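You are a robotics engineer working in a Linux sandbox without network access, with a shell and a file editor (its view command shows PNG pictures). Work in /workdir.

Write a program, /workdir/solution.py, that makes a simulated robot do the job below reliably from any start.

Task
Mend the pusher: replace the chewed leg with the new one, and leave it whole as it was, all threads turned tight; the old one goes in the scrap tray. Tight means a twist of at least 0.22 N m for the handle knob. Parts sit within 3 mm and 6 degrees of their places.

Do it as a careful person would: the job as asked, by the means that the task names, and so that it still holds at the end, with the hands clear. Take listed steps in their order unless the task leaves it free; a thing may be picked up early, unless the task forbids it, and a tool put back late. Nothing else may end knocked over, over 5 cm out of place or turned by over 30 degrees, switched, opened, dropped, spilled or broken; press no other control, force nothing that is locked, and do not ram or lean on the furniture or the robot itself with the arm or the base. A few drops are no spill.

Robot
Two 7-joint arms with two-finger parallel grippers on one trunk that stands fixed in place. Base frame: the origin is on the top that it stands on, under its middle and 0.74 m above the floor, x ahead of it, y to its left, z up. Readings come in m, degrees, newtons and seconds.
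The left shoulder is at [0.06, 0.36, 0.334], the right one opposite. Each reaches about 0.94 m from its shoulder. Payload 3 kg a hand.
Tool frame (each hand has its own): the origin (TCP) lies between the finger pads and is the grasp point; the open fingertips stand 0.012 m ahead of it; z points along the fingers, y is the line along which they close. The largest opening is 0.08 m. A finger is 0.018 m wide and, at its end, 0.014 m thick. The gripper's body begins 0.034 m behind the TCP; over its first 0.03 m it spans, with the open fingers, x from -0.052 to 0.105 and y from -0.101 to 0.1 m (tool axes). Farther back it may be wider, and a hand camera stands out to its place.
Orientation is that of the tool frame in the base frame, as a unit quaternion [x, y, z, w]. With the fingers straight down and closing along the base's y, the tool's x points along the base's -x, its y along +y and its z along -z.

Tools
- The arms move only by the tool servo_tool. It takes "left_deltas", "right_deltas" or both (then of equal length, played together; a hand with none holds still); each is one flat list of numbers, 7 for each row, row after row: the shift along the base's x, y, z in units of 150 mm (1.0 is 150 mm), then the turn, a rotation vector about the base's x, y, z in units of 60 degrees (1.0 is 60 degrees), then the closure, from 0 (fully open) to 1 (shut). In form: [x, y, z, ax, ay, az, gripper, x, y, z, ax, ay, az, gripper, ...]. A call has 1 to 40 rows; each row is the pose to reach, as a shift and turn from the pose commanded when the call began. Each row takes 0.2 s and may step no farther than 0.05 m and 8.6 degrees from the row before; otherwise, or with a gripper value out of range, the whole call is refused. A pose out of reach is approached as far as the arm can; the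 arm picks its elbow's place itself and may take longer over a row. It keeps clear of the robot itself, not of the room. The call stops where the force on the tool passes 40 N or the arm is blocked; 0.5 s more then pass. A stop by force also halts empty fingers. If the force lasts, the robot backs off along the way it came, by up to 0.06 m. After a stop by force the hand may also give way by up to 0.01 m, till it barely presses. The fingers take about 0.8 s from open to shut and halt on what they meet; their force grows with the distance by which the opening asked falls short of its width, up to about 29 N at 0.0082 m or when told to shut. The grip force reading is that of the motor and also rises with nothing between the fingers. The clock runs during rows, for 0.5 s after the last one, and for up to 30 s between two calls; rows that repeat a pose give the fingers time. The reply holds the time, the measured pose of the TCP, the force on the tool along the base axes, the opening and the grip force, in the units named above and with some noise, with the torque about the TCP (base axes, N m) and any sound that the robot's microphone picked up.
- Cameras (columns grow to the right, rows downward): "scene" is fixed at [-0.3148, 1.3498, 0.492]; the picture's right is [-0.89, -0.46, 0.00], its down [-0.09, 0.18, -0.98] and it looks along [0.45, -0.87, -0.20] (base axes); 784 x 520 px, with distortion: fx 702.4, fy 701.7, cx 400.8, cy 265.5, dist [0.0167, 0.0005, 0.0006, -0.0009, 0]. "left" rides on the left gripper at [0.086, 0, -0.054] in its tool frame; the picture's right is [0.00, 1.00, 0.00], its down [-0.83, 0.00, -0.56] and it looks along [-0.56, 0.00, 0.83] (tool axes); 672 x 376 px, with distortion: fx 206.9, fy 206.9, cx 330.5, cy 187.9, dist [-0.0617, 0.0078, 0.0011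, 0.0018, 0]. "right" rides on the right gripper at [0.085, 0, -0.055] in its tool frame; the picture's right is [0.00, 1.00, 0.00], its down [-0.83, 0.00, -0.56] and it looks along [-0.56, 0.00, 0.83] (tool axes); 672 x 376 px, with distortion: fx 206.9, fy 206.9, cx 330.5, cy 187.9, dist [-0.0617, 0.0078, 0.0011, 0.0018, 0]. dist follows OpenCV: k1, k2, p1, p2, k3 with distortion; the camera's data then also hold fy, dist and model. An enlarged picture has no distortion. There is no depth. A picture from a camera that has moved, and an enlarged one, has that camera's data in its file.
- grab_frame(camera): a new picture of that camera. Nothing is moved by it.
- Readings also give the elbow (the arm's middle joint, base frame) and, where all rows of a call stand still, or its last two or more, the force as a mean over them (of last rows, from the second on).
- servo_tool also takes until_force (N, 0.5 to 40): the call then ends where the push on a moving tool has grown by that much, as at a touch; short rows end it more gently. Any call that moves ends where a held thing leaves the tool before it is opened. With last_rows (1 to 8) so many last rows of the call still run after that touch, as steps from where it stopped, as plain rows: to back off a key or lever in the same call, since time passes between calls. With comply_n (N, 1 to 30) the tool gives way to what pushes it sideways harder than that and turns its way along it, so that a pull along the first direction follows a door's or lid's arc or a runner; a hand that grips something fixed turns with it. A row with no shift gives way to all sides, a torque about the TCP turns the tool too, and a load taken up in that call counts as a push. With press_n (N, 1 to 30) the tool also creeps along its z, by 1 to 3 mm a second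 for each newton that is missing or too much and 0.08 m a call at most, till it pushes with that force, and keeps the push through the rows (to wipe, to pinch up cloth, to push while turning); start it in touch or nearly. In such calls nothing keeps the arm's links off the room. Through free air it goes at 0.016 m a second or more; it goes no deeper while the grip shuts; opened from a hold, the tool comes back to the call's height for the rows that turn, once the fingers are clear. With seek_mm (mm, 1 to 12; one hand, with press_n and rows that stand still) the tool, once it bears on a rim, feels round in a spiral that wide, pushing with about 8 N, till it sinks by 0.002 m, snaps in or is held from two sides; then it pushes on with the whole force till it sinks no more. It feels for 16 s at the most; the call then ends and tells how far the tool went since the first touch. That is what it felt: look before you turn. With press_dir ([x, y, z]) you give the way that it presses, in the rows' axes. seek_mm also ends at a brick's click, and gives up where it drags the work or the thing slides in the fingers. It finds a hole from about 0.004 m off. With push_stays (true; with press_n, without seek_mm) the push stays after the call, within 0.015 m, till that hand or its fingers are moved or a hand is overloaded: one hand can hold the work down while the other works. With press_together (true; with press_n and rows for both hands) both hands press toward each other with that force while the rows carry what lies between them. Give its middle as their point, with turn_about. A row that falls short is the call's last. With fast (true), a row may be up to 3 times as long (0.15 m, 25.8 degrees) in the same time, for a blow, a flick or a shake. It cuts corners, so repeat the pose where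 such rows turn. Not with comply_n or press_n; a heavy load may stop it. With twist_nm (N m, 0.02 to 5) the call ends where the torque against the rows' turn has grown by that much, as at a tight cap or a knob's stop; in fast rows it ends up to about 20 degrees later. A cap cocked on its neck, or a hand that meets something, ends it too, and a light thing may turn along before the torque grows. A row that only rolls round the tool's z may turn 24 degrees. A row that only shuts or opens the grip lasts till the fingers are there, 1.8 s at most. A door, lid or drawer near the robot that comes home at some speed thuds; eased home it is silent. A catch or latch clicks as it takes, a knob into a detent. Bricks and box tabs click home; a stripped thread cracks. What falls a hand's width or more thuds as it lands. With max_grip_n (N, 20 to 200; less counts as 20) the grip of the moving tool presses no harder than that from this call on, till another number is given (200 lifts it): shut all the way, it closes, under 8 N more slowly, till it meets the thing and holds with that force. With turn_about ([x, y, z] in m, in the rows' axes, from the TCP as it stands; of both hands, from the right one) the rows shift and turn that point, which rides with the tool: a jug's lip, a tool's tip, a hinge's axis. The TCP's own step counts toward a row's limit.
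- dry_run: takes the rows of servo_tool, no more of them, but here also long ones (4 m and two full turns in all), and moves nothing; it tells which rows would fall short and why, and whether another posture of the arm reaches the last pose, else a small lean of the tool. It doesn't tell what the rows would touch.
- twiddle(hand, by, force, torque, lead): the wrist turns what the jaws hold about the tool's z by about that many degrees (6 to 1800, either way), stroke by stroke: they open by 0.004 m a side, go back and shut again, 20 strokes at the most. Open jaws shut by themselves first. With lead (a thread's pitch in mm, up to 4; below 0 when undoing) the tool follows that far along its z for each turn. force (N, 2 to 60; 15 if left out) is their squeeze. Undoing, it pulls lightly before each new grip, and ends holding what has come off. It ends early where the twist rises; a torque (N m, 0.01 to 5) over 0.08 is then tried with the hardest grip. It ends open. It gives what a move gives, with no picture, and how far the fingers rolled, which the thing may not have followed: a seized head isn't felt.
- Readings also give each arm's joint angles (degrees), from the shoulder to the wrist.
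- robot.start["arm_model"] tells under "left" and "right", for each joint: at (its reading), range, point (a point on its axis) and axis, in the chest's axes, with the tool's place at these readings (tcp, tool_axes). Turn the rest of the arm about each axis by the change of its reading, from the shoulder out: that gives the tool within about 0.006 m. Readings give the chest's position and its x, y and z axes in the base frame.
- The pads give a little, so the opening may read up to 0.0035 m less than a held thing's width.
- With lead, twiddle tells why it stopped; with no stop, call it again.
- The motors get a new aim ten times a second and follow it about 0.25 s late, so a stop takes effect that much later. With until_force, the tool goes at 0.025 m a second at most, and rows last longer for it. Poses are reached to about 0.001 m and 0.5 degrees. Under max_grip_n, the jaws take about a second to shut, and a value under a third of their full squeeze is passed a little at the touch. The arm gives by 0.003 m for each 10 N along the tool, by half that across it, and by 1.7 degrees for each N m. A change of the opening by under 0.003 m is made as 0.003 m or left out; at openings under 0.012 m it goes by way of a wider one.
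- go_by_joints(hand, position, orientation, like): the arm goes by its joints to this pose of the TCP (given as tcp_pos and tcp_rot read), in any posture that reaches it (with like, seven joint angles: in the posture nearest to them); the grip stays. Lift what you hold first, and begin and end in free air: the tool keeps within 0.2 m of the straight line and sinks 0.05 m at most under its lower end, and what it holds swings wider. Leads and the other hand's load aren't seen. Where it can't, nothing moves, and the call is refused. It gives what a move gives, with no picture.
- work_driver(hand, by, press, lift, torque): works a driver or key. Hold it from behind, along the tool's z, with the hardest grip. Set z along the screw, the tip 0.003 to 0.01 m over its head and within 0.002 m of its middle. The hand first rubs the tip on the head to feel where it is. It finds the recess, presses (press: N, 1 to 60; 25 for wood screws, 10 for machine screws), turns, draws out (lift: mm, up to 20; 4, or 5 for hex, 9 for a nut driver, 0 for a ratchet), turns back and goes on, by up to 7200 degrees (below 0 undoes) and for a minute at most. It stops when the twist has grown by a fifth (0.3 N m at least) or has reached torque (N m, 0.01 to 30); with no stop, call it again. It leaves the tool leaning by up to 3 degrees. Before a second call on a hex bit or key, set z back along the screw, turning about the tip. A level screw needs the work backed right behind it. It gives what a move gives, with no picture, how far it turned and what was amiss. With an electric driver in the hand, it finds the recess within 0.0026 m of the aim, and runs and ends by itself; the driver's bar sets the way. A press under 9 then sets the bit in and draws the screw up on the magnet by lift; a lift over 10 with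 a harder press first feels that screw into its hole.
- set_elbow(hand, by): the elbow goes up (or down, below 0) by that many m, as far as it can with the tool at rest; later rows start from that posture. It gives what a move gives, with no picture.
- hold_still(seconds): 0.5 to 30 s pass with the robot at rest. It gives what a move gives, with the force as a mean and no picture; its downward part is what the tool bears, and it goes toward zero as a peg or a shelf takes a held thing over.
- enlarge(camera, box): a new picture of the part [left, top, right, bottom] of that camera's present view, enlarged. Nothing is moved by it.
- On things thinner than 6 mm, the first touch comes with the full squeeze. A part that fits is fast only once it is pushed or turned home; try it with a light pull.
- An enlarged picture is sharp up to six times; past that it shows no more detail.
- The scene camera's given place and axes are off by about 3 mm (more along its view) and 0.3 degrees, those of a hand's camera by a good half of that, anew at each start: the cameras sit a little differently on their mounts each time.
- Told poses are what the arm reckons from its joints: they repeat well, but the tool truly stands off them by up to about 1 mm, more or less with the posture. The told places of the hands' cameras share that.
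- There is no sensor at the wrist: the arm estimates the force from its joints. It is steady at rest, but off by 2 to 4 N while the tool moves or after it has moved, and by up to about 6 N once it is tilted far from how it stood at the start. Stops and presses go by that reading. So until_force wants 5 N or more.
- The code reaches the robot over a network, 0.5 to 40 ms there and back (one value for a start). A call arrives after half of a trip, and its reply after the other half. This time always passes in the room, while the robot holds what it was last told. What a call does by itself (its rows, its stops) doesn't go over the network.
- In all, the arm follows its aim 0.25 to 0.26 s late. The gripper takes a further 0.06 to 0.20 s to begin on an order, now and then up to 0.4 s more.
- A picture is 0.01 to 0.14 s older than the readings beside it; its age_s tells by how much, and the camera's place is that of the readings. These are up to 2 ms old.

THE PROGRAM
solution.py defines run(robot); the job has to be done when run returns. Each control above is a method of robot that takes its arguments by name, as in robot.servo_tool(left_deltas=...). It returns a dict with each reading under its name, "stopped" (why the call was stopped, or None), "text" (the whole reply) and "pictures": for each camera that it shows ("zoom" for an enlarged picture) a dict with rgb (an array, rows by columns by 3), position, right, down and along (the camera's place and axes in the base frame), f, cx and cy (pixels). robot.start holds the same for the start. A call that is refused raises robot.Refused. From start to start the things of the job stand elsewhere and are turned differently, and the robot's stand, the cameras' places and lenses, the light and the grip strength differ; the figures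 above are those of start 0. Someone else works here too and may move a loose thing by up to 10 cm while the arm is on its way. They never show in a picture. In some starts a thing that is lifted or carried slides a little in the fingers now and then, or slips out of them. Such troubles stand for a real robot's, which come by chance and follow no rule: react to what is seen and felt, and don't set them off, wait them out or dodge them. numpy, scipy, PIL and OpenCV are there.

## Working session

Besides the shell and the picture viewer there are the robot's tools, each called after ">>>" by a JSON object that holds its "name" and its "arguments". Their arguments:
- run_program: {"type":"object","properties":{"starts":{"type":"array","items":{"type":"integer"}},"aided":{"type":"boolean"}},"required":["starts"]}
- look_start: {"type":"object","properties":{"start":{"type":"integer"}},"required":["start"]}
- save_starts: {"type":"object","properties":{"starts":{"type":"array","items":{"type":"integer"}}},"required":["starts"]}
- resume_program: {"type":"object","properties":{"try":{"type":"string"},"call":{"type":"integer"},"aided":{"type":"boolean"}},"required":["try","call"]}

Start 0 reads:
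time_s: 0.0
left_tcp_pos: [0.5081, 0.2354, 0.2618]
left_tcp_rot: [0.0, 1.0, 0.0, 0.001]
left_contact_force: [0.0, 0.0, 0.0]
left_ft_torque: [0.0, 0.0, 0.0]
left_finger_gap: 0.0801
left_grip_force: 0.0
left_joint angles: [7.9, -8.9, 7.6, 139.9, 1.5, 48.9, 14.4]
left_elbow: [0.09, 0.345, 0.6589]
right_tcp_pos: [0.6747, -0.1752, 0.3419]
right_tcp_rot: [0.0, 1.0, 0.0, 0.0]
right_contact_force: [0.0, 0.0, 0.0]
right_ft_torque: [0.0, 0.0, 0.0]
right_finger_gap: 0.0801
right_grip_force: 0.0
right_joint angles: [14.0, 16.0, 3.0, 95.8, -0.9, 68.1, 17.3]
right_elbow: [0.2201, -0.315, 0.615]
chest position: [-0.0, -0.0, 0.334]
chest axes: [[1.0, 0.0, 0.0], [0.0, 1.0, 0.0], [0.0, 0.0, 1.0]]
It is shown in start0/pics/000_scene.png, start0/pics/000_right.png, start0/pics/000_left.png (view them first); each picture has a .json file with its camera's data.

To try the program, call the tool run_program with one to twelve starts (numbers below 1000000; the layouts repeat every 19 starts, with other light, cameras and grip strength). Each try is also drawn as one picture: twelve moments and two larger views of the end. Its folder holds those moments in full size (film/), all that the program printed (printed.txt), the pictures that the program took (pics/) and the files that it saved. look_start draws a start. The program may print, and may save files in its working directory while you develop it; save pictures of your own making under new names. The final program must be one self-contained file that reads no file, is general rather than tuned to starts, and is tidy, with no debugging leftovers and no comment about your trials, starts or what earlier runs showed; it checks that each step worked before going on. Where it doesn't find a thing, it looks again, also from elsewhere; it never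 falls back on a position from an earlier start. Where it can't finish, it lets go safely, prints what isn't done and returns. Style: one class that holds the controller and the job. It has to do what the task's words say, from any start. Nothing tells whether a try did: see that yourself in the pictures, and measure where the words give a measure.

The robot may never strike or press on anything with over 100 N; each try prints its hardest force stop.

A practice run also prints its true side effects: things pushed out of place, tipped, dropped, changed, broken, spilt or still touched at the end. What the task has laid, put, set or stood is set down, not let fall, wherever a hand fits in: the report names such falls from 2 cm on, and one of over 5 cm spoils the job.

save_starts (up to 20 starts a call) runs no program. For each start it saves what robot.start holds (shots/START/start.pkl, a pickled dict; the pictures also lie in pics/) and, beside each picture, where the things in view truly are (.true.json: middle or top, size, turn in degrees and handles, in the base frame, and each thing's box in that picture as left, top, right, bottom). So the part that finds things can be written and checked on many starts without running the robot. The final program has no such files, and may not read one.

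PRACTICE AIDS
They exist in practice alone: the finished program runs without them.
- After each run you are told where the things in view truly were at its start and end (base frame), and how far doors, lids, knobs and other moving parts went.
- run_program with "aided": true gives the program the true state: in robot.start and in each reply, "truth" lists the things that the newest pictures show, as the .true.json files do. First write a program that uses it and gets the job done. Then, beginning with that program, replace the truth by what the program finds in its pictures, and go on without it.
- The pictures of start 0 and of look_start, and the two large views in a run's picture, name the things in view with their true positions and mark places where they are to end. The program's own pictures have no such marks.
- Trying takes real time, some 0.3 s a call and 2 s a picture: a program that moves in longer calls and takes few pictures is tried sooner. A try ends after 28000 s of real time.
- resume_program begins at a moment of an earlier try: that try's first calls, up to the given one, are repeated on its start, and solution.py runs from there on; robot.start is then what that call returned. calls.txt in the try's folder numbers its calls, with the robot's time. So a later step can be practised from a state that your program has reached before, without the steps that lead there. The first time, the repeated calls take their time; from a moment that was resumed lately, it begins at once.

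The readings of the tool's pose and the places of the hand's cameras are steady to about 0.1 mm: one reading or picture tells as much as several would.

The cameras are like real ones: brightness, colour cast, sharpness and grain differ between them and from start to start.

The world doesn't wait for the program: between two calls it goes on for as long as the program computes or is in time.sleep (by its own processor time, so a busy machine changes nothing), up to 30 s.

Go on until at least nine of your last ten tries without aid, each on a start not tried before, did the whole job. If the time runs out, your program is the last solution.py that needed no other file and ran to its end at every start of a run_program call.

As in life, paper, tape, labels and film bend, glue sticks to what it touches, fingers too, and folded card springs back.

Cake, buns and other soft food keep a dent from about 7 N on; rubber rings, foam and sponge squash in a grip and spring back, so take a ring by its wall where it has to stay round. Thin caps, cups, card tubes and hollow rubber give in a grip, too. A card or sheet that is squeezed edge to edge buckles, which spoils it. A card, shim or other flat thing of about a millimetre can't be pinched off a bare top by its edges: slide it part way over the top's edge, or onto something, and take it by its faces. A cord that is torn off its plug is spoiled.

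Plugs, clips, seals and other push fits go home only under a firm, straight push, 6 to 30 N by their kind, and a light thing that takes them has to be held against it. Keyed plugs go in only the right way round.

```bash
cd /workdir; ls -laR . | head -50; cat start0/pics/*.json; nproc; free -g; python3 -c "import cv2, scipy, numpy; print(cv2.__version__, scipy.__version__, numpy.__version__)"; python3 --version
```

```text
.:
total 16
drwxr-xr-x  4 agent agent 4096 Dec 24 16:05 .
drwxr-xr-x 22 root  root  4096 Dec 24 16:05 ..
drwxr-xr-x  2 agent agent 4096 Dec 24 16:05 pics
drwxr-xr-x  3 agent agent 4096 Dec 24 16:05 start0

./pics:
total 8
drwxr-xr-x 2 agent agent 4096 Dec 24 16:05 .
drwxr-xr-x 4 agent agent 4096 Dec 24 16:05 ..

./start0:
total 12
drwxr-xr-x 3 agent agent 4096 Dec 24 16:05 .
drwxr-xr-x 4 agent agent 4096 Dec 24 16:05 ..
drwxr-xr-x 2 agent agent 4096 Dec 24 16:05 pics

./start0/pics:
total 1216
drwxr-xr-x 2 agent agent   4096 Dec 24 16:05 .
drwxr-xr-x 3 agent agent   4096 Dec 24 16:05 ..
-rw-r--r-- 1 agent agent    273 Jan  1  1970 000_left.json
-rw-r--r-- 1 agent agent 317751 Jan  1  1970 000_left.png
-rw-r--r-- 1 agent agent    275 Jan  1  1970 000_right.json
-rw-r--r-- 1 agent agent 311176 Jan  1  1970 000_right.png
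-rw-r--r-- 1 agent agent    275 Jan  1  1970 000_scene.json
-rw-r--r-- 1 agent agent 590743 Jan  1  1970 000_scene.png
{"position": [0.4215, 0.2361, 0.316], "right": [-0.0007, 1.0, -0.0007], "down": [0.8263, 0.001, 0.5634], "along": [0.5634, -0.0001, -0.8263], "f": 206.9, "cx": 330.5, "cy": 187.9, "fy": 206.9, "dist": [-0.0617, 0.0078, 0.0011, 0.0018, 0], "model": "radial", "age_s": 0.032}{"position": [0.5897, -0.1758, 0.3964], "right": [-0.0015, 1.0, -0.0005], "down": [0.8268, 0.0016, 0.5625], "along": [0.5625, 0.0005, -0.8268], "f": 206.9, "cx": 330.5, "cy": 187.9, "fy": 206.9, "dist": [-0.0617, 0.0078, 0.0011, 0.0018, 0], "model": "radial", "age_s": 0.022}{"position": [-0.3148, 1.3498, 0.492], "right": [-0.8893, -0.4572, 0.0], "down": [-0.0909, 0.1768, -0.98], "along": [0.4481, -0.8716, -0.1988], "f": 702.4, "cx": 400.8, "cy": 265.5, "fy": 701.7, "dist": [0.0167, 0.0005, 0.0006, -0.0009, 0], "model": "radial", "age_s": 0.082}2
               total        used        free      shared  buff/cache   available
Mem:               3           0           3           0           0           3
Swap:              0           0           0
4.12.0 1.16.1 2.3.5
Python 3.13.15
```

View /workdir/start0/pics/000_scene.png

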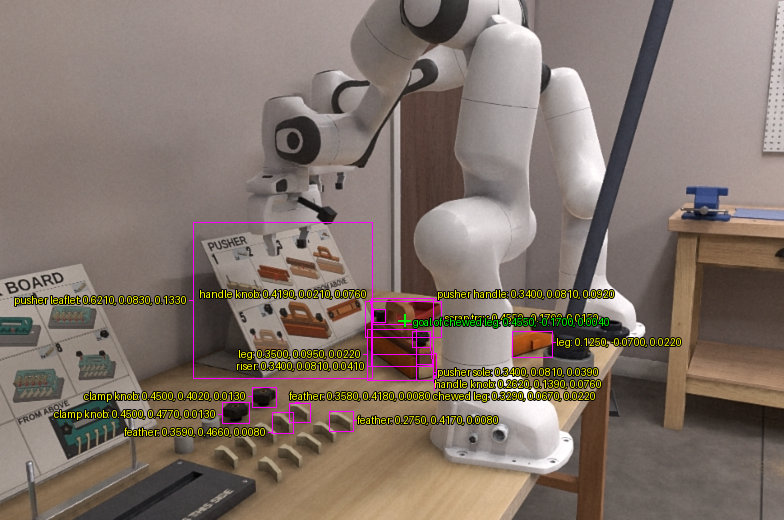

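View /workdir/start0/pics/000_right.png

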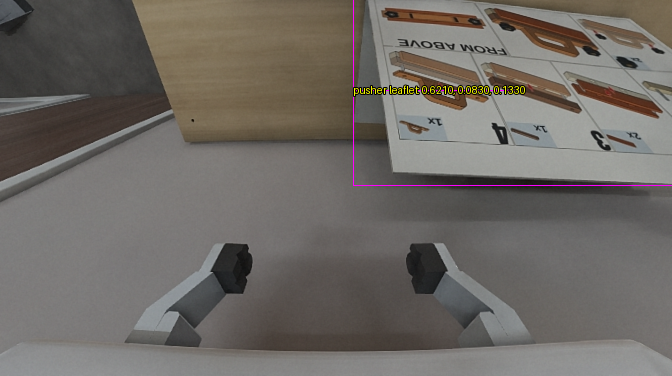

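View /workdir/start0/pics/000_left.png

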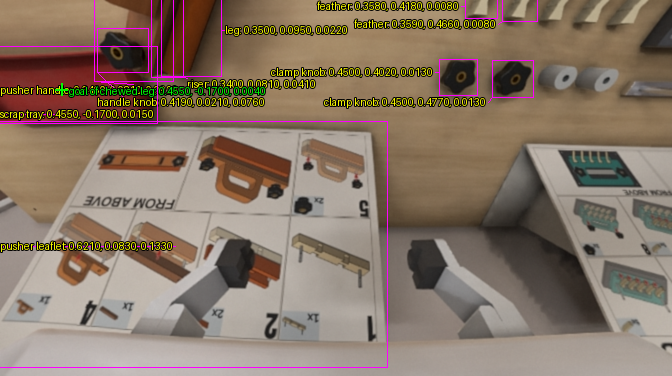

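>>> {"name": "save_starts", "arguments": {"starts": [0,1,2,3,4,5,6,7,8,9,10,11,12,13,14,15,16,17,18]}}

```text
shots/0: start.pkl, pics/000_scene.true.json, pics/000_right.true.json, pics/000_left.true.json
shots/1: start.pkl, pics/000_scene.true.json, pics/000_right.true.json, pics/000_left.true.json
shots/2: start.pkl, pics/000_scene.true.json, pics/000_right.true.json, pics/000_left.true.json
shots/3: start.pkl, pics/000_scene.true.json, pics/000_right.true.json, pics/000_left.true.json
shots/4: start.pkl, pics/000_scene.true.json, pics/000_right.true.json, pics/000_left.true.json
shots/5: start.pkl, pics/000_scene.true.json, pics/000_right.true.json, pics/000_left.true.json
shots/6: start.pkl, pics/000_scene.true.json, pics/000_right.true.json, pics/000_left.true.json
shots/7: start.pkl, pics/000_scene.true.json, pics/000_right.true.json, pics/000_left.true.json
shots/8: start.pkl, pics/000_scene.true.json, pics/000_right.true.json, pics/000_left.true.json
shots/9: start.pkl, pics/000_scene.true.json, pics/000_right.true.json, pics/000_left.true.json
shots/10: start.pkl, pics/000_scene.true.json, pics/000_right.true.json, pics/000_left.true.json
shots/11: start.pkl, pics/000_scene.true.json, pics/000_right.true.json, pics/000_left.true.json
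shots/12: start.pkl, pics/000_scene.true.json, pics/000_right.true.json, pics/000_left.true.json
shots/13: start.pkl, pics/000_scene.true.json, pics/000_right.true.json, pics/000_left.true.json
shots/14: start.pkl, pics/000_scene.true.json, pics/000_right.true.json, pics/000_left.true.json
shots/15: start.pkl, pics/000_scene.true.json, pics/000_right.true.json, pics/000_left.true.json
shots/16: start.pkl, pics/000_scene.true.json, pics/000_right.true.json, pics/000_left.true.json
shots/17: start.pkl, pics/000_scene.true.json, pics/000_right.true.json, pics/000_left.true.json
shots/18: start.pkl, pics/000_scene.true.json, pics/000_right.true.json, pics/000_left.true.json
```

```bash
cd /workdir; ls shots/0 shots/0/pics; cat shots/0/pics/000_scene.true.json; echo; python3 -c "
import pickle
d=pickle.load(open('shots/0/start.pkl','rb'))
for k,v in d.items():
    if k=='pictures':
        for c,p in v.items(): print(c,{a:(b if a!='rgb' else b.shape) for a,b in p.items()})
    else: print(k,':',v)
"
```

```text
shots/0:
pics
start.pkl

shots/0/pics:
000_left.json
000_left.png
000_left.true.json
000_right.json
000_right.png
000_right.true.json
000_scene.json
000_scene.png
000_scene.true.json
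{"time_s": 0.0, "things": [{"name": "pusher sole", "centre": [0.34, 0.081, 0.039], "size": [0.24, 0.032, 0.077], "yaw": -37.0, "tilt": 0, "foot_top_z": [0.0, 0.077], "box": [416, 364, 433, 380]}, {"name": "leg", "centre": [0.125, -0.07, 0.022], "size": [0.22, 0.023, 0.043], "yaw": 67.0, "tilt": 0, "foot_top_z": [0.0, 0.043], "box": [512, 331, 552, 357]}, {"name": "leg", "centre": [0.35, 0.095, 0.022], "size": [0.22, 0.023, 0.043], "yaw": 143.0, "tilt": 0, "foot_top_z": [0.0, 0.043], "box": [367, 329, 416, 380]}, {"name": "riser", "centre": [0.34, 0.081, 0.041], "size": [0.24, 0.03, 0.026], "yaw": -37.0, "tilt": 0, "foot_top_z": [0.028, 0.054], "box": [371, 324, 433, 366]}, {"name": "pusher handle", "centre": [0.34, 0.081, 0.092], "size": [0.24, 0.03, 0.076], "yaw": -37.0, "tilt": 0, "foot_top_z": [0.054, 0.13], "box": [371, 298, 433, 354]}, {"name": "handle knob", "centre": [0.262, 0.139, 0.076], "size": [0.033, 0.034, 0.025], "yaw": -37.0, "tilt": 0, "foot_top_z": [0.064, 0.089], "box": [412, 331, 430, 347]}, {"name": "handle knob", "centre": [0.419, 0.021, 0.076], "size": [0.033, 0.034, 0.025], "yaw": -37.0, "tilt": 0, "foot_top_z": [0.064, 0.089], "box": [373, 309, 385, 322]}, {"name": "chewed leg", "centre": [0.329, 0.067, 0.022], "size": [0.22, 0.023, 0.043], "yaw": -37.0, "tilt": 0, "foot_top_z": [0.0, 0.043], "box": [433, 353, 436, 375]}, {"name": "scrap", "top": [0.455, -0.17, 0.004], "size": [0.264, 0.079], "yaw": -90.0}, {"name": "pusher leaflet", "centre": [0.621, 0.083, 0.133], "size": [0.42, 0.193, 0.265], "yaw": -92.0, "tilt": 0, "foot_top_z": [0.0, 0.265], "box": [193, 222, 372, 378]}, {"name": "clamp knob", "centre": [0.45, 0.402, 0.013], "size": [0.04, 0.042, 0.025], "yaw": -70.0, "tilt": 0, "foot_top_z": [0.0, 0.025], "box": [252, 387, 276, 407]}, {"name":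 "feather", "centre": [0.358, 0.418, 0.008], "size": [0.032, 0.049, 0.016], "yaw": -90.0, "tilt": 0, "foot_top_z": [0.0, 0.016], "box": [289, 403, 310, 422]}, {"name": "clamp knob", "centre": [0.45, 0.477, 0.013], "size": [0.04, 0.042, 0.025], "yaw": -90.0, "tilt": 0, "foot_top_z": [0.0, 0.025], "box": [222, 402, 249, 423]}, {"name": "feather", "centre": [0.359, 0.466, 0.008], "size": [0.032, 0.049, 0.016], "yaw": -93.0, "tilt": 0, "foot_top_z": [0.0, 0.016], "box": [272, 412, 293, 433]}, {"name": "feather", "centre": [0.275, 0.417, 0.008], "size": [0.032, 0.049, 0.016], "yaw": -88.0, "tilt": 0, "foot_top_z": [0.0, 0.016], "box": [329, 411, 353, 431]}, {"name": "scrap tray", "centre": [0.455, -0.17, 0.015], "size": [0.27, 0.085, 0.03], "yaw": -90.0, "tilt": 0, "foot_top_z": [0.0, 0.03], "box": [365, 301, 441, 337]}]}
stopped : None
text : time_s: 0.0
left_tcp_pos: [0.5081, 0.2354, 0.2618]
left_tcp_rot: [0.0, 1.0, 0.0, 0.001]
left_contact_force: [0.0, 0.0, 0.0]
left_ft_torque: [0.0, 0.0, 0.0]
left_finger_gap: 0.0801
left_grip_force: 0.0
left_joint angles: [7.9, -8.9, 7.6, 139.9, 1.5, 48.9, 14.4]
left_elbow: [0.09, 0.345, 0.6589]
right_tcp_pos: [0.6747, -0.1752, 0.3419]
right_tcp_rot: [0.0, 1.0, 0.0, 0.0]
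right_contact_force: [0.0, 0.0, 0.0]
right_ft_torque: [0.0, 0.0, 0.0]
right_finger_gap: 0.0801
right_grip_force: 0.0
right_joint angles: [14.0, 16.0, 3.0, 95.8, -0.9, 68.1, 17.3]
right_elbow: [0.2201, -0.315, 0.615]
chest position: [-0.0, -0.0, 0.334]
chest axes: [[1.0, 0.0, 0.0], [0.0, 1.0, 0.0], [0.0, 0.0, 1.0]]
time_s : 0.0
left_tcp_pos : [0.5081, 0.2354, 0.2618]
left_tcp_rot : [0.0, 1.0, 0.0, 0.001]
left_contact_force : [0.0, 0.0, 0.0]
left_ft_torque : [0.0, 0.0, 0.0]
left_finger_gap : 0.0801
left_grip_force : 0.0
left_joint angles : [7.9, -8.9, 7.6, 139.9, 1.5, 48.9, 14.4]
left_elbow : [0.09, 0.345, 0.6589]
right_tcp_pos : [0.6747, -0.1752, 0.3419]
right_tcp_rot : [0.0, 1.0, 0.0, 0.0]
right_contact_force : [0.0, 0.0, 0.0]
right_ft_torque : [0.0, 0.0, 0.0]
right_finger_gap : 0.0801
right_grip_force : 0.0
right_joint angles : [14.0, 16.0, 3.0, 95.8, -0.9, 68.1, 17.3]
right_elbow : [0.2201, -0.315, 0.615]
chest position : [-0.0, -0.0, 0.334]
chest axes : [[1.0, 0.0, 0.0], [0.0, 1.0, 0.0], [0.0, 0.0, 1.0]]
scene {'position': array([-0.3148,  1.3498,  0.492 ]), 'right': array([-0.8893, -0.4572,  0.    ]), 'down': array([-0.0909,  0.1768, -0.98  ]), 'along': array([ 0.4481, -0.8716, -0.1988]), 'f': 702.4, 'cx': 400.8, 'cy': 265.5, 'fy': 701.7, 'dist': array([ 0.0167,  0.0005,  0.0006, -0.0009,  0.    ]), 'model': 'radial', 'age_s': 0.082, 'rgb': (520, 784, 3)}
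right {'position': array([ 0.5897, -0.1758,  0.3964]), 'right': array([-1.5e-03,  1.0e+00, -5.0e-04]), 'down': array([0.8268, 0.0016, 0.5625]), 'along': array([ 5.625e-01,  5.000e-04, -8.268e-01]), 'f': 206.9, 'cx': 330.5, 'cy': 187.9, 'fy': 206.9, 'dist': array([-0.0617,  0.0078,  0.0011,  0.0018,  0.    ]), 'model': 'radial', 'age_s': 0.022, 'rgb': (376, 672, 3)}
left {'position': array([0.4215, 0.2361, 0.316 ]), 'right': array([-7.e-04,  1.e+00, -7.e-04]), 'down': array([0.8263, 0.001 , 0.5634]), 'along': array([ 5.634e-01, -1.000e-04, -8.263e-01]), 'f': 206.9, 'cx': 330.5, 'cy': 187.9, 'fy': 206.9, 'dist': array([-0.0617,  0.0078,  0.0011,  0.0018,  0.    ]), 'model': 'radial', 'age_s': 0.032, 'rgb': (376, 672, 3)}
arm_model : {'left': {'at': [7.89, -8.88, 7.61, 139.9, 1.51, 48.86, 14.38], 'range': [[-164.0, 164.0], [-99.0, 99.0], [-164.0, 164.0], [6.0, 174.0], [-164.0, 164.0], [-33.0, 179.0], [-209.0, 119.0]], 'point': [[0.06, 0.36, 0.0], [0.06, 0.36, 0.0], [0.0117, 0.3667, 0.3122], [0.0902, 0.3448, 0.3249], [0.4225, 0.2573, 0.1347], [0.4225, 0.2573, 0.1347], [0.5079, 0.2354, 0.0278]], 'axis': [[0.0, 0.0, -1.0], [0.1372, 0.9905, 0.0], [0.153, -0.0212, -0.988], [0.2656, 0.9639, 0.0204], [-0.7301, 0.1872, 0.6571], [0.2489, 0.9685, 0.0006], [-0.0012, -0.0003, 1.0]], 'slides': [False, False, False, False, False, False, False], 'tcp': [0.508, 0.2354, -0.0722], 'tool_axes': [[-1.0, 0.0005, -0.0012], [0.0005, 1.0, 0.0003], [0.0012, 0.0003, -1.0]]}, 'right': {'at': [14.04, 16.01, 3.03, 95.85, -0.86, 68.13, 17.26], 'range': [[-164.0, 164.0], [-99.0, 99.0], [-164.0, 164.0], [6.0, 174.0], [-164.0, 164.0], [-33.0, 179.0], [-209.0, 119.0]], 'point': [[0.06, -0.36, 0.0], [0.06, -0.36, 0.0], [0.1446, -0.3388, 0.3038], [0.2203, -0.3154, 0.281], [0.5904, -0.2016, 0.2148], [0.5904, -0.2016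, 0.2148], [0.6744, -0.1754, 0.1078]], 'axis': [[0.0, 0.0, 1.0], [-0.2426, 0.9701, 0.0], [0.2676, 0.0669, 0.9612], [-0.2916, 0.9564, 0.0146], [0.8863, 0.2759, -0.372], [-0.297, 0.9549, 0.0006], [0.0004, 0.0007, -1.0]], 'slides': [False, False, False, False, False, False, False], 'tcp': [0.6745, -0.1753, 0.0078], 'tool_axes': [[-1.0, -0.0002, -0.0004], [-0.0002, 1.0, 0.0007], [0.0004, 0.0007, -1.0]]}}
```

View /workdir/shots/0/pics/000_scene.png

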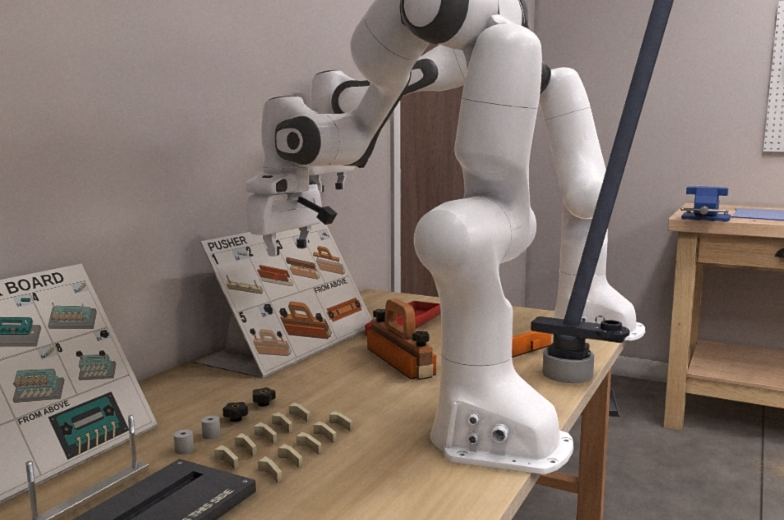

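```bash
cd /workdir; cat > lay.py <<'E'
import json,pickle,numpy as np
for s in range(19):
    d=pickle.load(open(f'shots/{s}/start.pkl','rb'))
    print('==',s,'L',d['left_tcp_pos'],d['left_tcp_rot'],'R',d['right_tcp_pos'],d['right_tcp_rot'],'scene',d['pictures']['scene']['position'], d['chest position'])
    seen={}
    for c in ('scene','left','right'):
        for t in json.load(open(f'shots/{s}/pics/000_{c}.true.json'))['things']:
            k=(t['name'],tuple(t.get('centre',t.get('top'))))
            seen.setdefault(k,[t,[]])[1].append(c[0])
    oth=set()
    for k,(t,c) in sorted(seen.items()):
        if k[0] in('pusher sole','leg','chewed leg','scrap tray','pusher leaflet'):
            print('   ',k[0],list(k[1]),t['size'],t['yaw'],''.join(c))
        else: oth.add(k[0])
    print('    ',oth-{'riser','pusher handle','handle knob','scrap'})
E
python3 lay.py
```

```text
== 0 L [0.5081, 0.2354, 0.2618] [0.0, 1.0, 0.0, 0.001] R [0.6747, -0.1752, 0.3419] [0.0, 1.0, 0.0, 0.0] scene [-0.3148  1.3498  0.492 ] [-0.0, -0.0, 0.334]
    chewed leg [0.329, 0.067, 0.022] [0.22, 0.023, 0.043] -37.0 slr
    leg [0.125, -0.07, 0.022] [0.22, 0.023, 0.043] 67.0 slr
    leg [0.35, 0.095, 0.022] [0.22, 0.023, 0.043] 143.0 slr
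    pusher leaflet [0.621, 0.083, 0.133] [0.42, 0.193, 0.265] -92.0 slr
    pusher sole [0.34, 0.081, 0.039] [0.24, 0.032, 0.077] -37.0 slr
    scrap tray [0.455, -0.17, 0.015] [0.27, 0.085, 0.03] -90.0 slr
     {'clamp knob', 'feather'}
== 1 L [0.433, 0.5139, 0.3497] [0.0, 1.0, 0.0, 0.0] R [0.4846, 0.0258, 0.2807] [0.0, 1.0, 0.0, 0.0] scene [-0.0231 -0.1516  1.0813] [-0.0002, 0.0, 0.3341]
    chewed leg [0.211, 0.21, 0.022] [0.22, 0.023, 0.043] -91.0 slr
    leg [0.013, -0.114, 0.022] [0.22, 0.023, 0.043] 10.0 slr
    leg [0.246, 0.21, 0.022] [0.22, 0.023, 0.043] 89.0 slr
    pusher leaflet [0.51, 0.03, 0.133] [0.42, 0.193, 0.265] -90.0 slr
    pusher sole [0.229, 0.21, 0.039] [0.24, 0.032, 0.077] -91.0 slr
    scrap tray [0.312, -0.176, 0.015] [0.27, 0.085, 0.03] -98.0 slr
     {'spacer', 'clamp knob', 'feather'}
== 2 L [0.5018, 0.2476, 0.2839] [0.0, 1.0, 0.0, 0.0] R [0.506, -0.2725, 0.2825] [0.0, 1.0, 0.0, 0.0] scene [0.0811 0.126  0.9964] [-0.0001, 0.0001, 0.3338]
    chewed leg [0.216, 0.023, 0.022] [0.22, 0.023, 0.043] -34.0 slr
    leg [0.219, -0.221, 0.022] [0.22, 0.023, 0.043] -13.0 slr
    leg [0.236, 0.052, 0.022] [0.22, 0.023, 0.043] 146.0 slr
    pusher leaflet [0.571, 0.06, 0.133] [0.42, 0.193, 0.265] -89.0 slr
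    pusher sole [0.226, 0.037, 0.039] [0.24, 0.032, 0.077] -34.0 slr
    scrap tray [0.405, -0.17, 0.015] [0.27, 0.085, 0.03] -90.0 slr
     {'spacer', 'clamp knob', 'feather'}
== 3 L [0.6313, 0.2349, 0.2854] [-0.001, 1.0, 0.0, 0.0] R [0.4677, -0.2263, 0.2995] [-0.001, 1.0, 0.0, 0.0] scene [0.1264 0.0256 1.0639] [-0.0001, 0.0, 0.334]
    chewed leg [0.155, -0.024, 0.022] [0.22, 0.023, 0.043] -106.0 slr
    leg [0.189, -0.034, 0.022] [0.22, 0.023, 0.043] 74.0 slr
    leg [0.358, -0.131, 0.022] [0.22, 0.023, 0.043] -83.0 slr
    pusher leaflet [0.634, 0.05, 0.133] [0.42, 0.193, 0.265] -90.0 slr
    pusher sole [0.172, -0.029, 0.039] [0.24, 0.032, 0.077] -106.0 slr
    scrap tray [0.406, 0.144, 0.015] [0.27, 0.085, 0.03] 54.0 slr
     {'clamp knob', 'feather'}
== 4 L [0.53, 0.3711, 0.323] [0.0, 1.0, 0.0, 0.0] R [0.5466, -0.0124, 0.3109] [-0.001, 1.0, 0.002, 0.001] scene [ 0.1169 -0.838   0.3105] [-0.0, 0.0, 0.3342]
    chewed leg [0.239, 0.127, 0.022] [0.22, 0.023, 0.043] -39.0 slr
    leg [0.264, -0.063, 0.022] [0.22, 0.023, 0.043] -166.0 slr
    pusher leaflet [0.617, 0.001, 0.133] [0.42, 0.193, 0.265] -91.0 slr
    pusher sole [0.25, 0.141, 0.039] [0.24, 0.032, 0.077] -39.0 slr
    scrap tray [0.455, -0.17, 0.015] [0.27, 0.085, 0.03] -90.0 slr
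     {'spacer', 'clamp knob', 'feather'}
== 5 L [0.5499, 0.3862, 0.3083] [-0.001, 1.0, 0.0, 0.0] R [0.6507, -0.1243, 0.3033] [0.0, 1.0, 0.0, 0.001] scene [0.066  0.8814 0.3212] [0.0001, -0.0001, 0.334]
    chewed leg [0.311, 0.12, 0.022] [0.22, 0.023, 0.043] -161.0 slr
    leg [0.171, -0.181, 0.022] [0.22, 0.023, 0.043] -176.0 slr
    pusher leaflet [0.614, 0.093, 0.133] [0.42, 0.193, 0.265] -89.0 slr
    pusher sole [0.317, 0.103, 0.039] [0.24, 0.032, 0.077] -161.0 slr
    scrap tray [0.455, -0.17, 0.015] [0.27, 0.085, 0.03] -90.0 slr
     {'spacer', 'clamp knob', 'feather'}
== 6 L [0.4587, 0.4388, 0.3616] [-0.001, 1.0, 0.0, 0.0] R [0.536, 0.0147, 0.3491] [0.0, 1.0, 0.0, 0.0] scene [-0.3599  1.0447  0.4777] [-0.0, -0.0, 0.334]
    chewed leg [0.41, 0.22, 0.022] [0.22, 0.023, 0.043] -120.0 slr
    leg [0.307, -0.243, 0.022] [0.22, 0.023, 0.043] -87.0 slr
    leg [0.44, 0.203, 0.022] [0.22, 0.023, 0.043] 60.0 slr
    pusher leaflet [0.624, 0.095, 0.133] [0.42, 0.193, 0.265] -89.0 slr
    pusher sole [0.425, 0.211, 0.039] [0.24, 0.032, 0.077] -120.0 slr
    scrap tray [0.455, -0.12, 0.015] [0.27, 0.085, 0.03] -90.0 slr
     {'spacer', 'clamp knob', 'feather'}
== 7 L [0.578, 0.1186, 0.3457] [0.0, 1.0, 0.0, 0.0] R [0.5283, -0.4011, 0.2645] [-0.001, 1.0, -0.001, 0.0] scene [ 0.1165 -0.1646  1.045 ] [0.0001, -0.0002, 0.3338]
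    chewed leg [0.228, -0.054, 0.022] [0.22, 0.023, 0.043] -124.0 slr
    leg [0.257, -0.074, 0.022] [0.22, 0.023, 0.043] 56.0 slr
    leg [0.368, -0.287, 0.022] [0.22, 0.023, 0.043] -142.0 slr
    pusher leaflet [0.624, 0.04, 0.133] [0.42, 0.193, 0.265] -89.0 slr
    pusher sole [0.243, -0.064, 0.039] [0.24, 0.032, 0.077] -124.0 slr
    scrap tray [0.452, -0.008, 0.015] [0.27, 0.085, 0.03] 88.0 slr
     set()
== 8 L [0.5505, 0.2624, 0.2582] [0.0, 1.0, 0.0, 0.0] R [0.5448, -0.1279, 0.3031] [0.0, 1.0, 0.0, 0.0] scene [-0.1055  0.035   1.2958] [-0.0001, 0.0001, 0.3341]
    chewed leg [0.322, 0.085, 0.022] [0.22, 0.023, 0.043] -52.0 slr
    leg [0.275, -0.233, 0.022] [0.22, 0.023, 0.043] -96.0 slr
    leg [0.35, 0.107, 0.022] [0.22, 0.023, 0.043] 128.0 slr
    pusher leaflet [0.566, 0.002, 0.133] [0.42, 0.193, 0.265] -88.0 slr
    pusher sole [0.336, 0.096, 0.039] [0.24, 0.032, 0.077] -52.0 slr
    scrap tray [0.405, -0.22, 0.015] [0.27, 0.085, 0.03] -90.0 slr
     {'spacer', 'clamp knob', 'feather'}
== 9 L [0.5521, -0.04, 0.3292] [0.0, 1.0, 0.0, 0.0] R [0.4117, -0.5507, 0.2815] [-0.002, 1.0, -0.002, -0.001] scene [-0.7412  1.7376  0.6858] [-0.0001, 0.0001, 0.3338]
    chewed leg [0.114, -0.17, 0.022] [0.22, 0.023, 0.043] -68.0 slr
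    leg [0.147, -0.157, 0.022] [0.22, 0.023, 0.043] 112.0 slr
    leg [0.274, -0.21, 0.022] [0.22, 0.023, 0.043] 101.0 slr
    pusher leaflet [0.534, 0.1, 0.133] [0.42, 0.193, 0.265] -90.0 slr
    pusher sole [0.13, -0.163, 0.039] [0.24, 0.032, 0.077] -68.0 slr
    scrap tray [0.282, 0.029, 0.015] [0.27, 0.085, 0.03] 172.0 slr
     set()
== 10 L [0.5511, 0.2066, 0.3163] [0.0, 1.0, 0.0, 0.0] R [0.4742, -0.2237, 0.3288] [0.0, 1.0, 0.0, 0.0] scene [-0.0073 -0.164   0.9982] [-0.0, 0.0001, 0.3339]
    chewed leg [0.212, 0.081, 0.022] [0.22, 0.023, 0.043] -117.0 slr
    leg [0.193, -0.094, 0.022] [0.22, 0.023, 0.043] 173.0 slr
    leg [0.243, 0.065, 0.022] [0.22, 0.023, 0.043] 63.0 slr
    pusher leaflet [0.562, 0.125, 0.133] [0.42, 0.193, 0.265] -94.0 slr
    pusher sole [0.227, 0.073, 0.039] [0.24, 0.032, 0.077] -117.0 slr
    scrap tray [0.301, -0.27, 0.015] [0.27, 0.085, 0.03] -166.0 slr
     {'clamp knob', 'feather'}
== 11 L [0.5432, 0.3961, 0.2568] [-0.003, 1.0, 0.0, 0.0] R [0.6309, -0.1098, 0.3386] [0.0, 1.0, 0.001, 0.001] scene [0.0449 0.1005 1.0687] [-0.0, 0.0, 0.3339]
    chewed leg [0.213, 0.087, 0.022] [0.22, 0.023, 0.043] -164.0 slr
    leg [0.222, 0.053, 0.022] [0.22, 0.023, 0.043] 16.0 slr
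    leg [0.23, -0.182, 0.022] [0.22, 0.023, 0.043] -37.0 slr
    pusher leaflet [0.568, 0.023, 0.133] [0.42, 0.193, 0.265] -92.0 slr
    pusher sole [0.217, 0.07, 0.039] [0.24, 0.032, 0.077] -164.0 slr
     {'spacer', 'clamp knob', 'feather'}
== 12 L [0.4755, 0.4747, 0.3461] [0.0, 1.0, 0.0, 0.0] R [0.6157, -0.0811, 0.2828] [0.0, 1.0, 0.0, 0.0] scene [ 0.0177 -0.0087  1.0615] [-0.0, 0.0, 0.3338]
    chewed leg [0.244, 0.131, 0.022] [0.22, 0.023, 0.043] -150.0 slr
    leg [0.262, 0.1, 0.022] [0.22, 0.023, 0.043] 30.0 slr
    leg [0.283, -0.266, 0.022] [0.22, 0.023, 0.043] 170.0 slr
    pusher leaflet [0.545, -0.018, 0.133] [0.42, 0.193, 0.265] -89.0 slr
    pusher sole [0.253, 0.115, 0.039] [0.24, 0.032, 0.077] -150.0 slr
     {'spacer', 'clamp knob', 'feather'}
== 13 L [0.5188, 0.2081, 0.3455] [0.0, 1.0, 0.0, 0.0] R [0.5686, -0.2795, 0.2805] [0.0, 1.0, 0.0, 0.0] scene [0.0732 0.6598 0.5241] [-0.0, 0.0001, 0.3339]
    chewed leg [0.35, 0.063, 0.022] [0.22, 0.023, 0.043] -132.0 slr
    leg [0.129, -0.098, 0.022] [0.22, 0.023, 0.043] 168.0 slr
    leg [0.377, 0.04, 0.022] [0.22, 0.023, 0.043] 48.0 slr
    pusher leaflet [0.58, 0.022, 0.133] [0.42, 0.193, 0.265] -90.0 slr
    pusher sole [0.363, 0.052, 0.039] [0.24, 0.032, 0.077] -132.0 slr
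    scrap tray [0.32, -0.352, 0.015] [0.27, 0.085, 0.03] 94.0 slr
     {'clamp knob'}
== 14 L [0.4882, 0.4087, 0.2569] [0.0, 1.0, 0.0, 0.0] R [0.5692, -0.0278, 0.2971] [0.0, 1.0, 0.0, 0.0] scene [0.073  0.8683 0.3254] [-0.0002, -0.0001, 0.3342]
    chewed leg [0.279, 0.13, 0.022] [0.22, 0.023, 0.043] -45.0 slr
    leg [0.304, 0.155, 0.022] [0.22, 0.023, 0.043] 135.0 slr
    pusher leaflet [0.577, 0.134, 0.133] [0.42, 0.193, 0.265] -90.0 slr
    pusher sole [0.291, 0.143, 0.039] [0.24, 0.032, 0.077] -45.0 slr
    scrap tray [0.405, -0.12, 0.015] [0.27, 0.085, 0.03] -90.0 slr
     {'spacer', 'clamp knob'}
== 15 L [0.2958, 0.4577, 0.3485] [0.0, 1.0, -0.001, 0.0] R [0.5815, 0.0833, 0.3378] [0.0, 1.0, 0.0, 0.0] scene [-0.071  -0.0161  1.0434] [0.0, -0.0001, 0.334]
    chewed leg [0.198, 0.205, 0.022] [0.22, 0.023, 0.043] -84.0 slr
    leg [0.233, 0.208, 0.022] [0.22, 0.023, 0.043] 96.0 slr
    leg [0.386, 0.063, 0.022] [0.22, 0.023, 0.043] 9.0 slr
    pusher leaflet [0.624, 0.043, 0.133] [0.42, 0.193, 0.265] -89.0 slr
    pusher sole [0.216, 0.207, 0.039] [0.24, 0.032, 0.077] -84.0 slr
     {'feather'}
== 16 L [0.4729, 0.3831, 0.3612] [-0.001, 1.0, 0.0, 0.001] R [0.4798, -0.0715, 0.3617] [-0.001, 1.0, 0.0, 0.0] scene [-0.2099  1.1478  0.4883] [0.0, 0.0, 0.3341]
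    chewed leg [0.343, 0.122, 0.022] [0.22, 0.023, 0.043] -96.0 slr
    leg [0.288, -0.356, 0.022] [0.22, 0.023, 0.043] 55.0 slr
    leg [0.378, 0.118, 0.022] [0.22, 0.023, 0.043] 84.0 slr
    pusher leaflet [0.559, -0.104, 0.133] [0.42, 0.193, 0.265] -89.0 slr
    pusher sole [0.361, 0.12, 0.039] [0.24, 0.032, 0.077] -96.0 slr
     {'spacer', 'clamp knob', 'feather'}
== 17 L [0.4745, 0.4753, 0.3197] [0.0, 1.0, 0.0, 0.0] R [0.6049, -0.0283, 0.3024] [-0.001, 1.0, 0.0, 0.0] scene [-0.0575  0.0016  1.1188] [-0.0001, -0.0, 0.3339]
    chewed leg [0.231, 0.151, 0.022] [0.22, 0.023, 0.043] -156.0 slr
    leg [0.245, 0.118, 0.022] [0.22, 0.023, 0.043] 24.0 slr
    leg [0.33, -0.374, 0.022] [0.22, 0.023, 0.043] -137.0 slr
    pusher leaflet [0.595, -0.046, 0.133] [0.42, 0.193, 0.265] -87.0 slr
    pusher sole [0.238, 0.134, 0.039] [0.24, 0.032, 0.077] -156.0 slr
     {'spacer', 'clamp knob', 'feather'}
== 18 L [0.4852, 0.4644, 0.32] [-0.001, 1.0, 0.0, -0.001] R [0.6066, -0.0389, 0.327] [0.0, 1.0, 0.0, 0.0] scene [0.071  0.115  1.0301] [-0.0001, 0.0, 0.3341]
    chewed leg [0.229, 0.12, 0.022] [0.22, 0.023, 0.043] -55.0 slr
    leg [0.14, -0.144, 0.022] [0.22, 0.023, 0.043] 78.0 slr
    leg [0.258, 0.141, 0.022] [0.22, 0.023, 0.043] 125.0 slr
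    pusher leaflet [0.584, 0.1, 0.133] [0.42, 0.193, 0.265] -90.0 slr
    pusher sole [0.244, 0.13, 0.039] [0.24, 0.032, 0.077] -55.0 slr
     {'spacer', 'clamp knob', 'feather'}
```

```bash
cd /workdir; mkdir -p tmp; python3 -c "
import cv2,numpy as np
ims=[cv2.resize(cv2.imread(f'shots/{s}/pics/000_scene.png'),(588,390),interpolation=cv2.INTER_AREA) for s in range(1,19)]
for i,im in enumerate(ims): cv2.putText(im,str(i+1),(5,25),0,0.9,(0,255,255),2)
for k in range(2):
    cv2.imwrite(f'tmp/m{k}.png',np.vstack([np.hstack(ims[k*9+r*3:k*9+r*3+3]) for r in range(3)]))
"
```

```text
(no output)
```

View /workdir/tmp/m0.png

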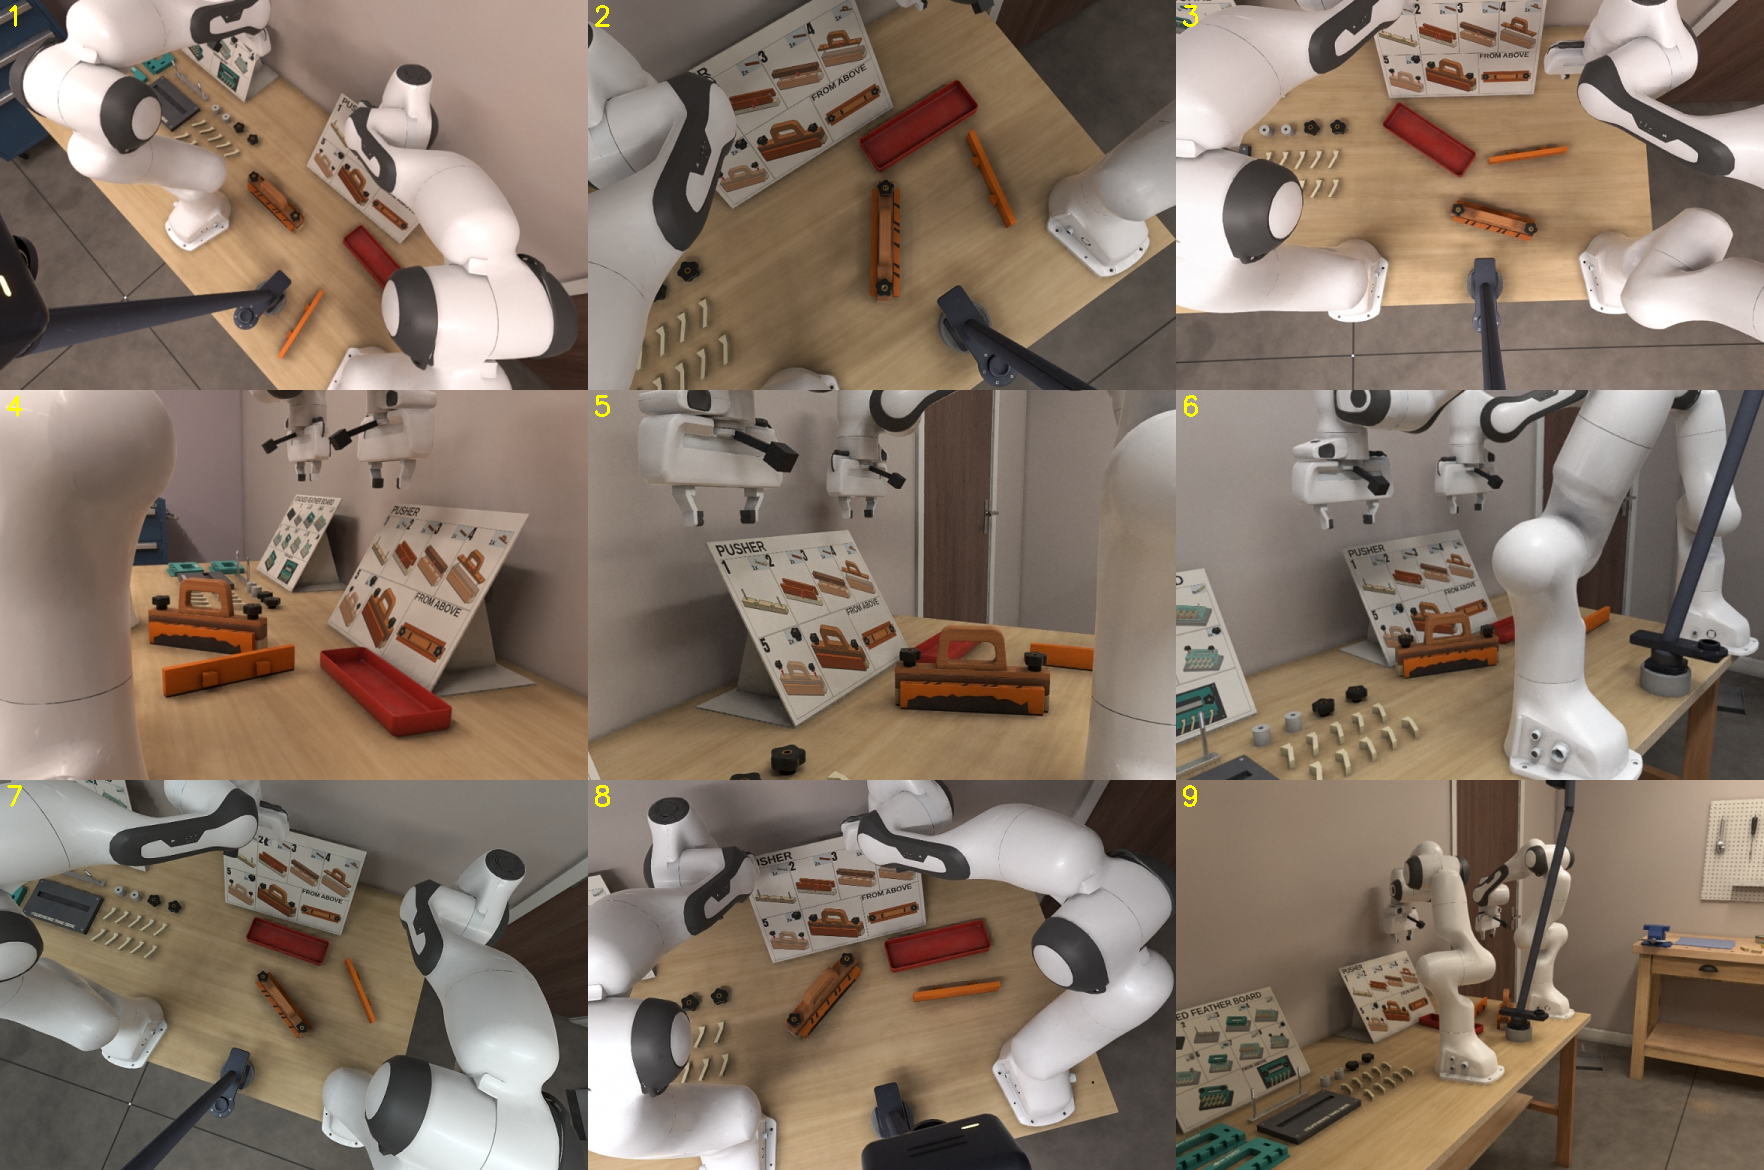

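View /workdir/tmp/m1.png

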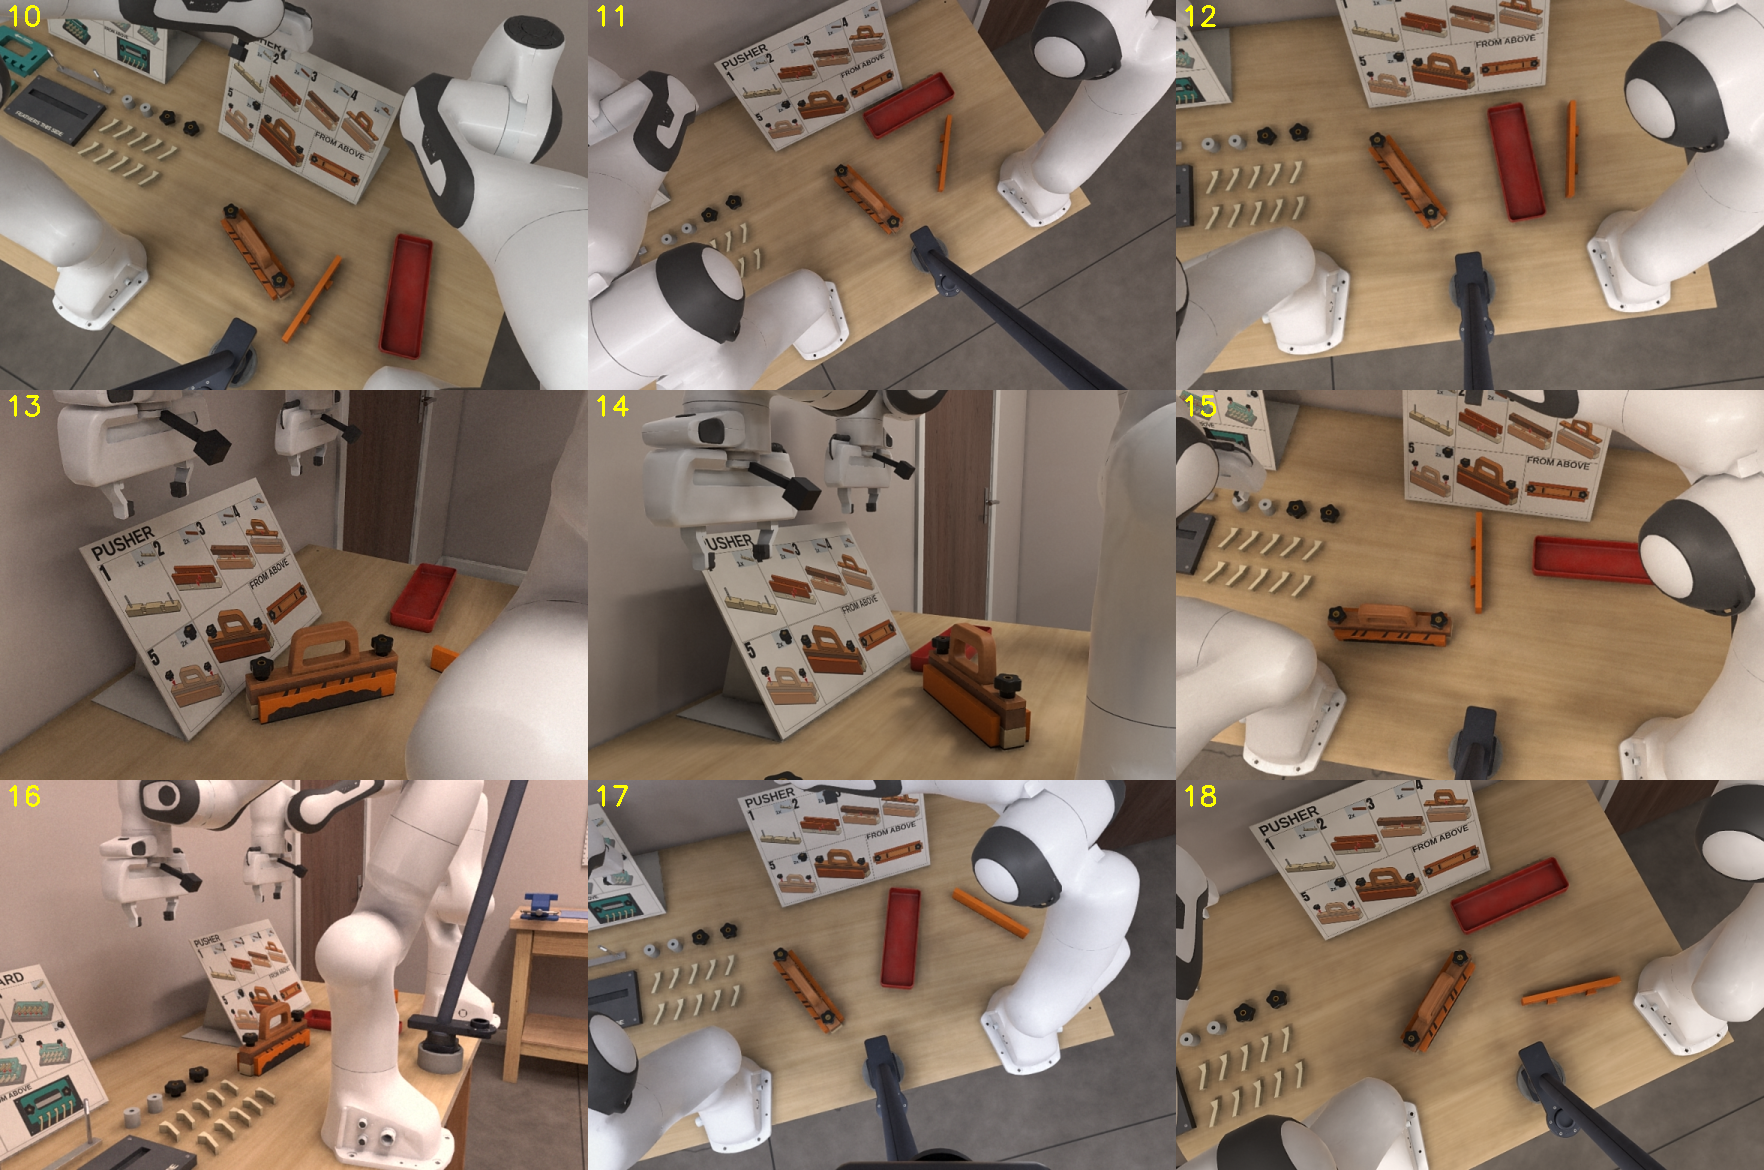

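```bash
cd /workdir; cat > solution.py <<'E'
import numpy as np
def run(robot):
    p=robot.start['pictures']['scene']['position']
    if p[1]>0.6 and p[1]<0.7:
        boxes=[[100,110,440,470],[110,170,280,330],[210,140,380,300],[300,280,560,460]]
    elif p[1]<-0.5:
        boxes=[[180,230,410,420],[430,150,710,410],[480,170,620,280]]
    elif p[1]>0.8:
        boxes=[[420,290,620,490],[170,220,340,360]]
    else:
        boxes=[[160,0,440,200],[160,30,310,140],[250,0,400,110]]
    for b in boxes:
        r=robot.enlarge(camera='scene',box=b)
        print(r['text'], {k:(v if k!='rgb' else v.shape) for k,v in r['pictures']['zoom'].items()})
E
```

```text
(no output)
```

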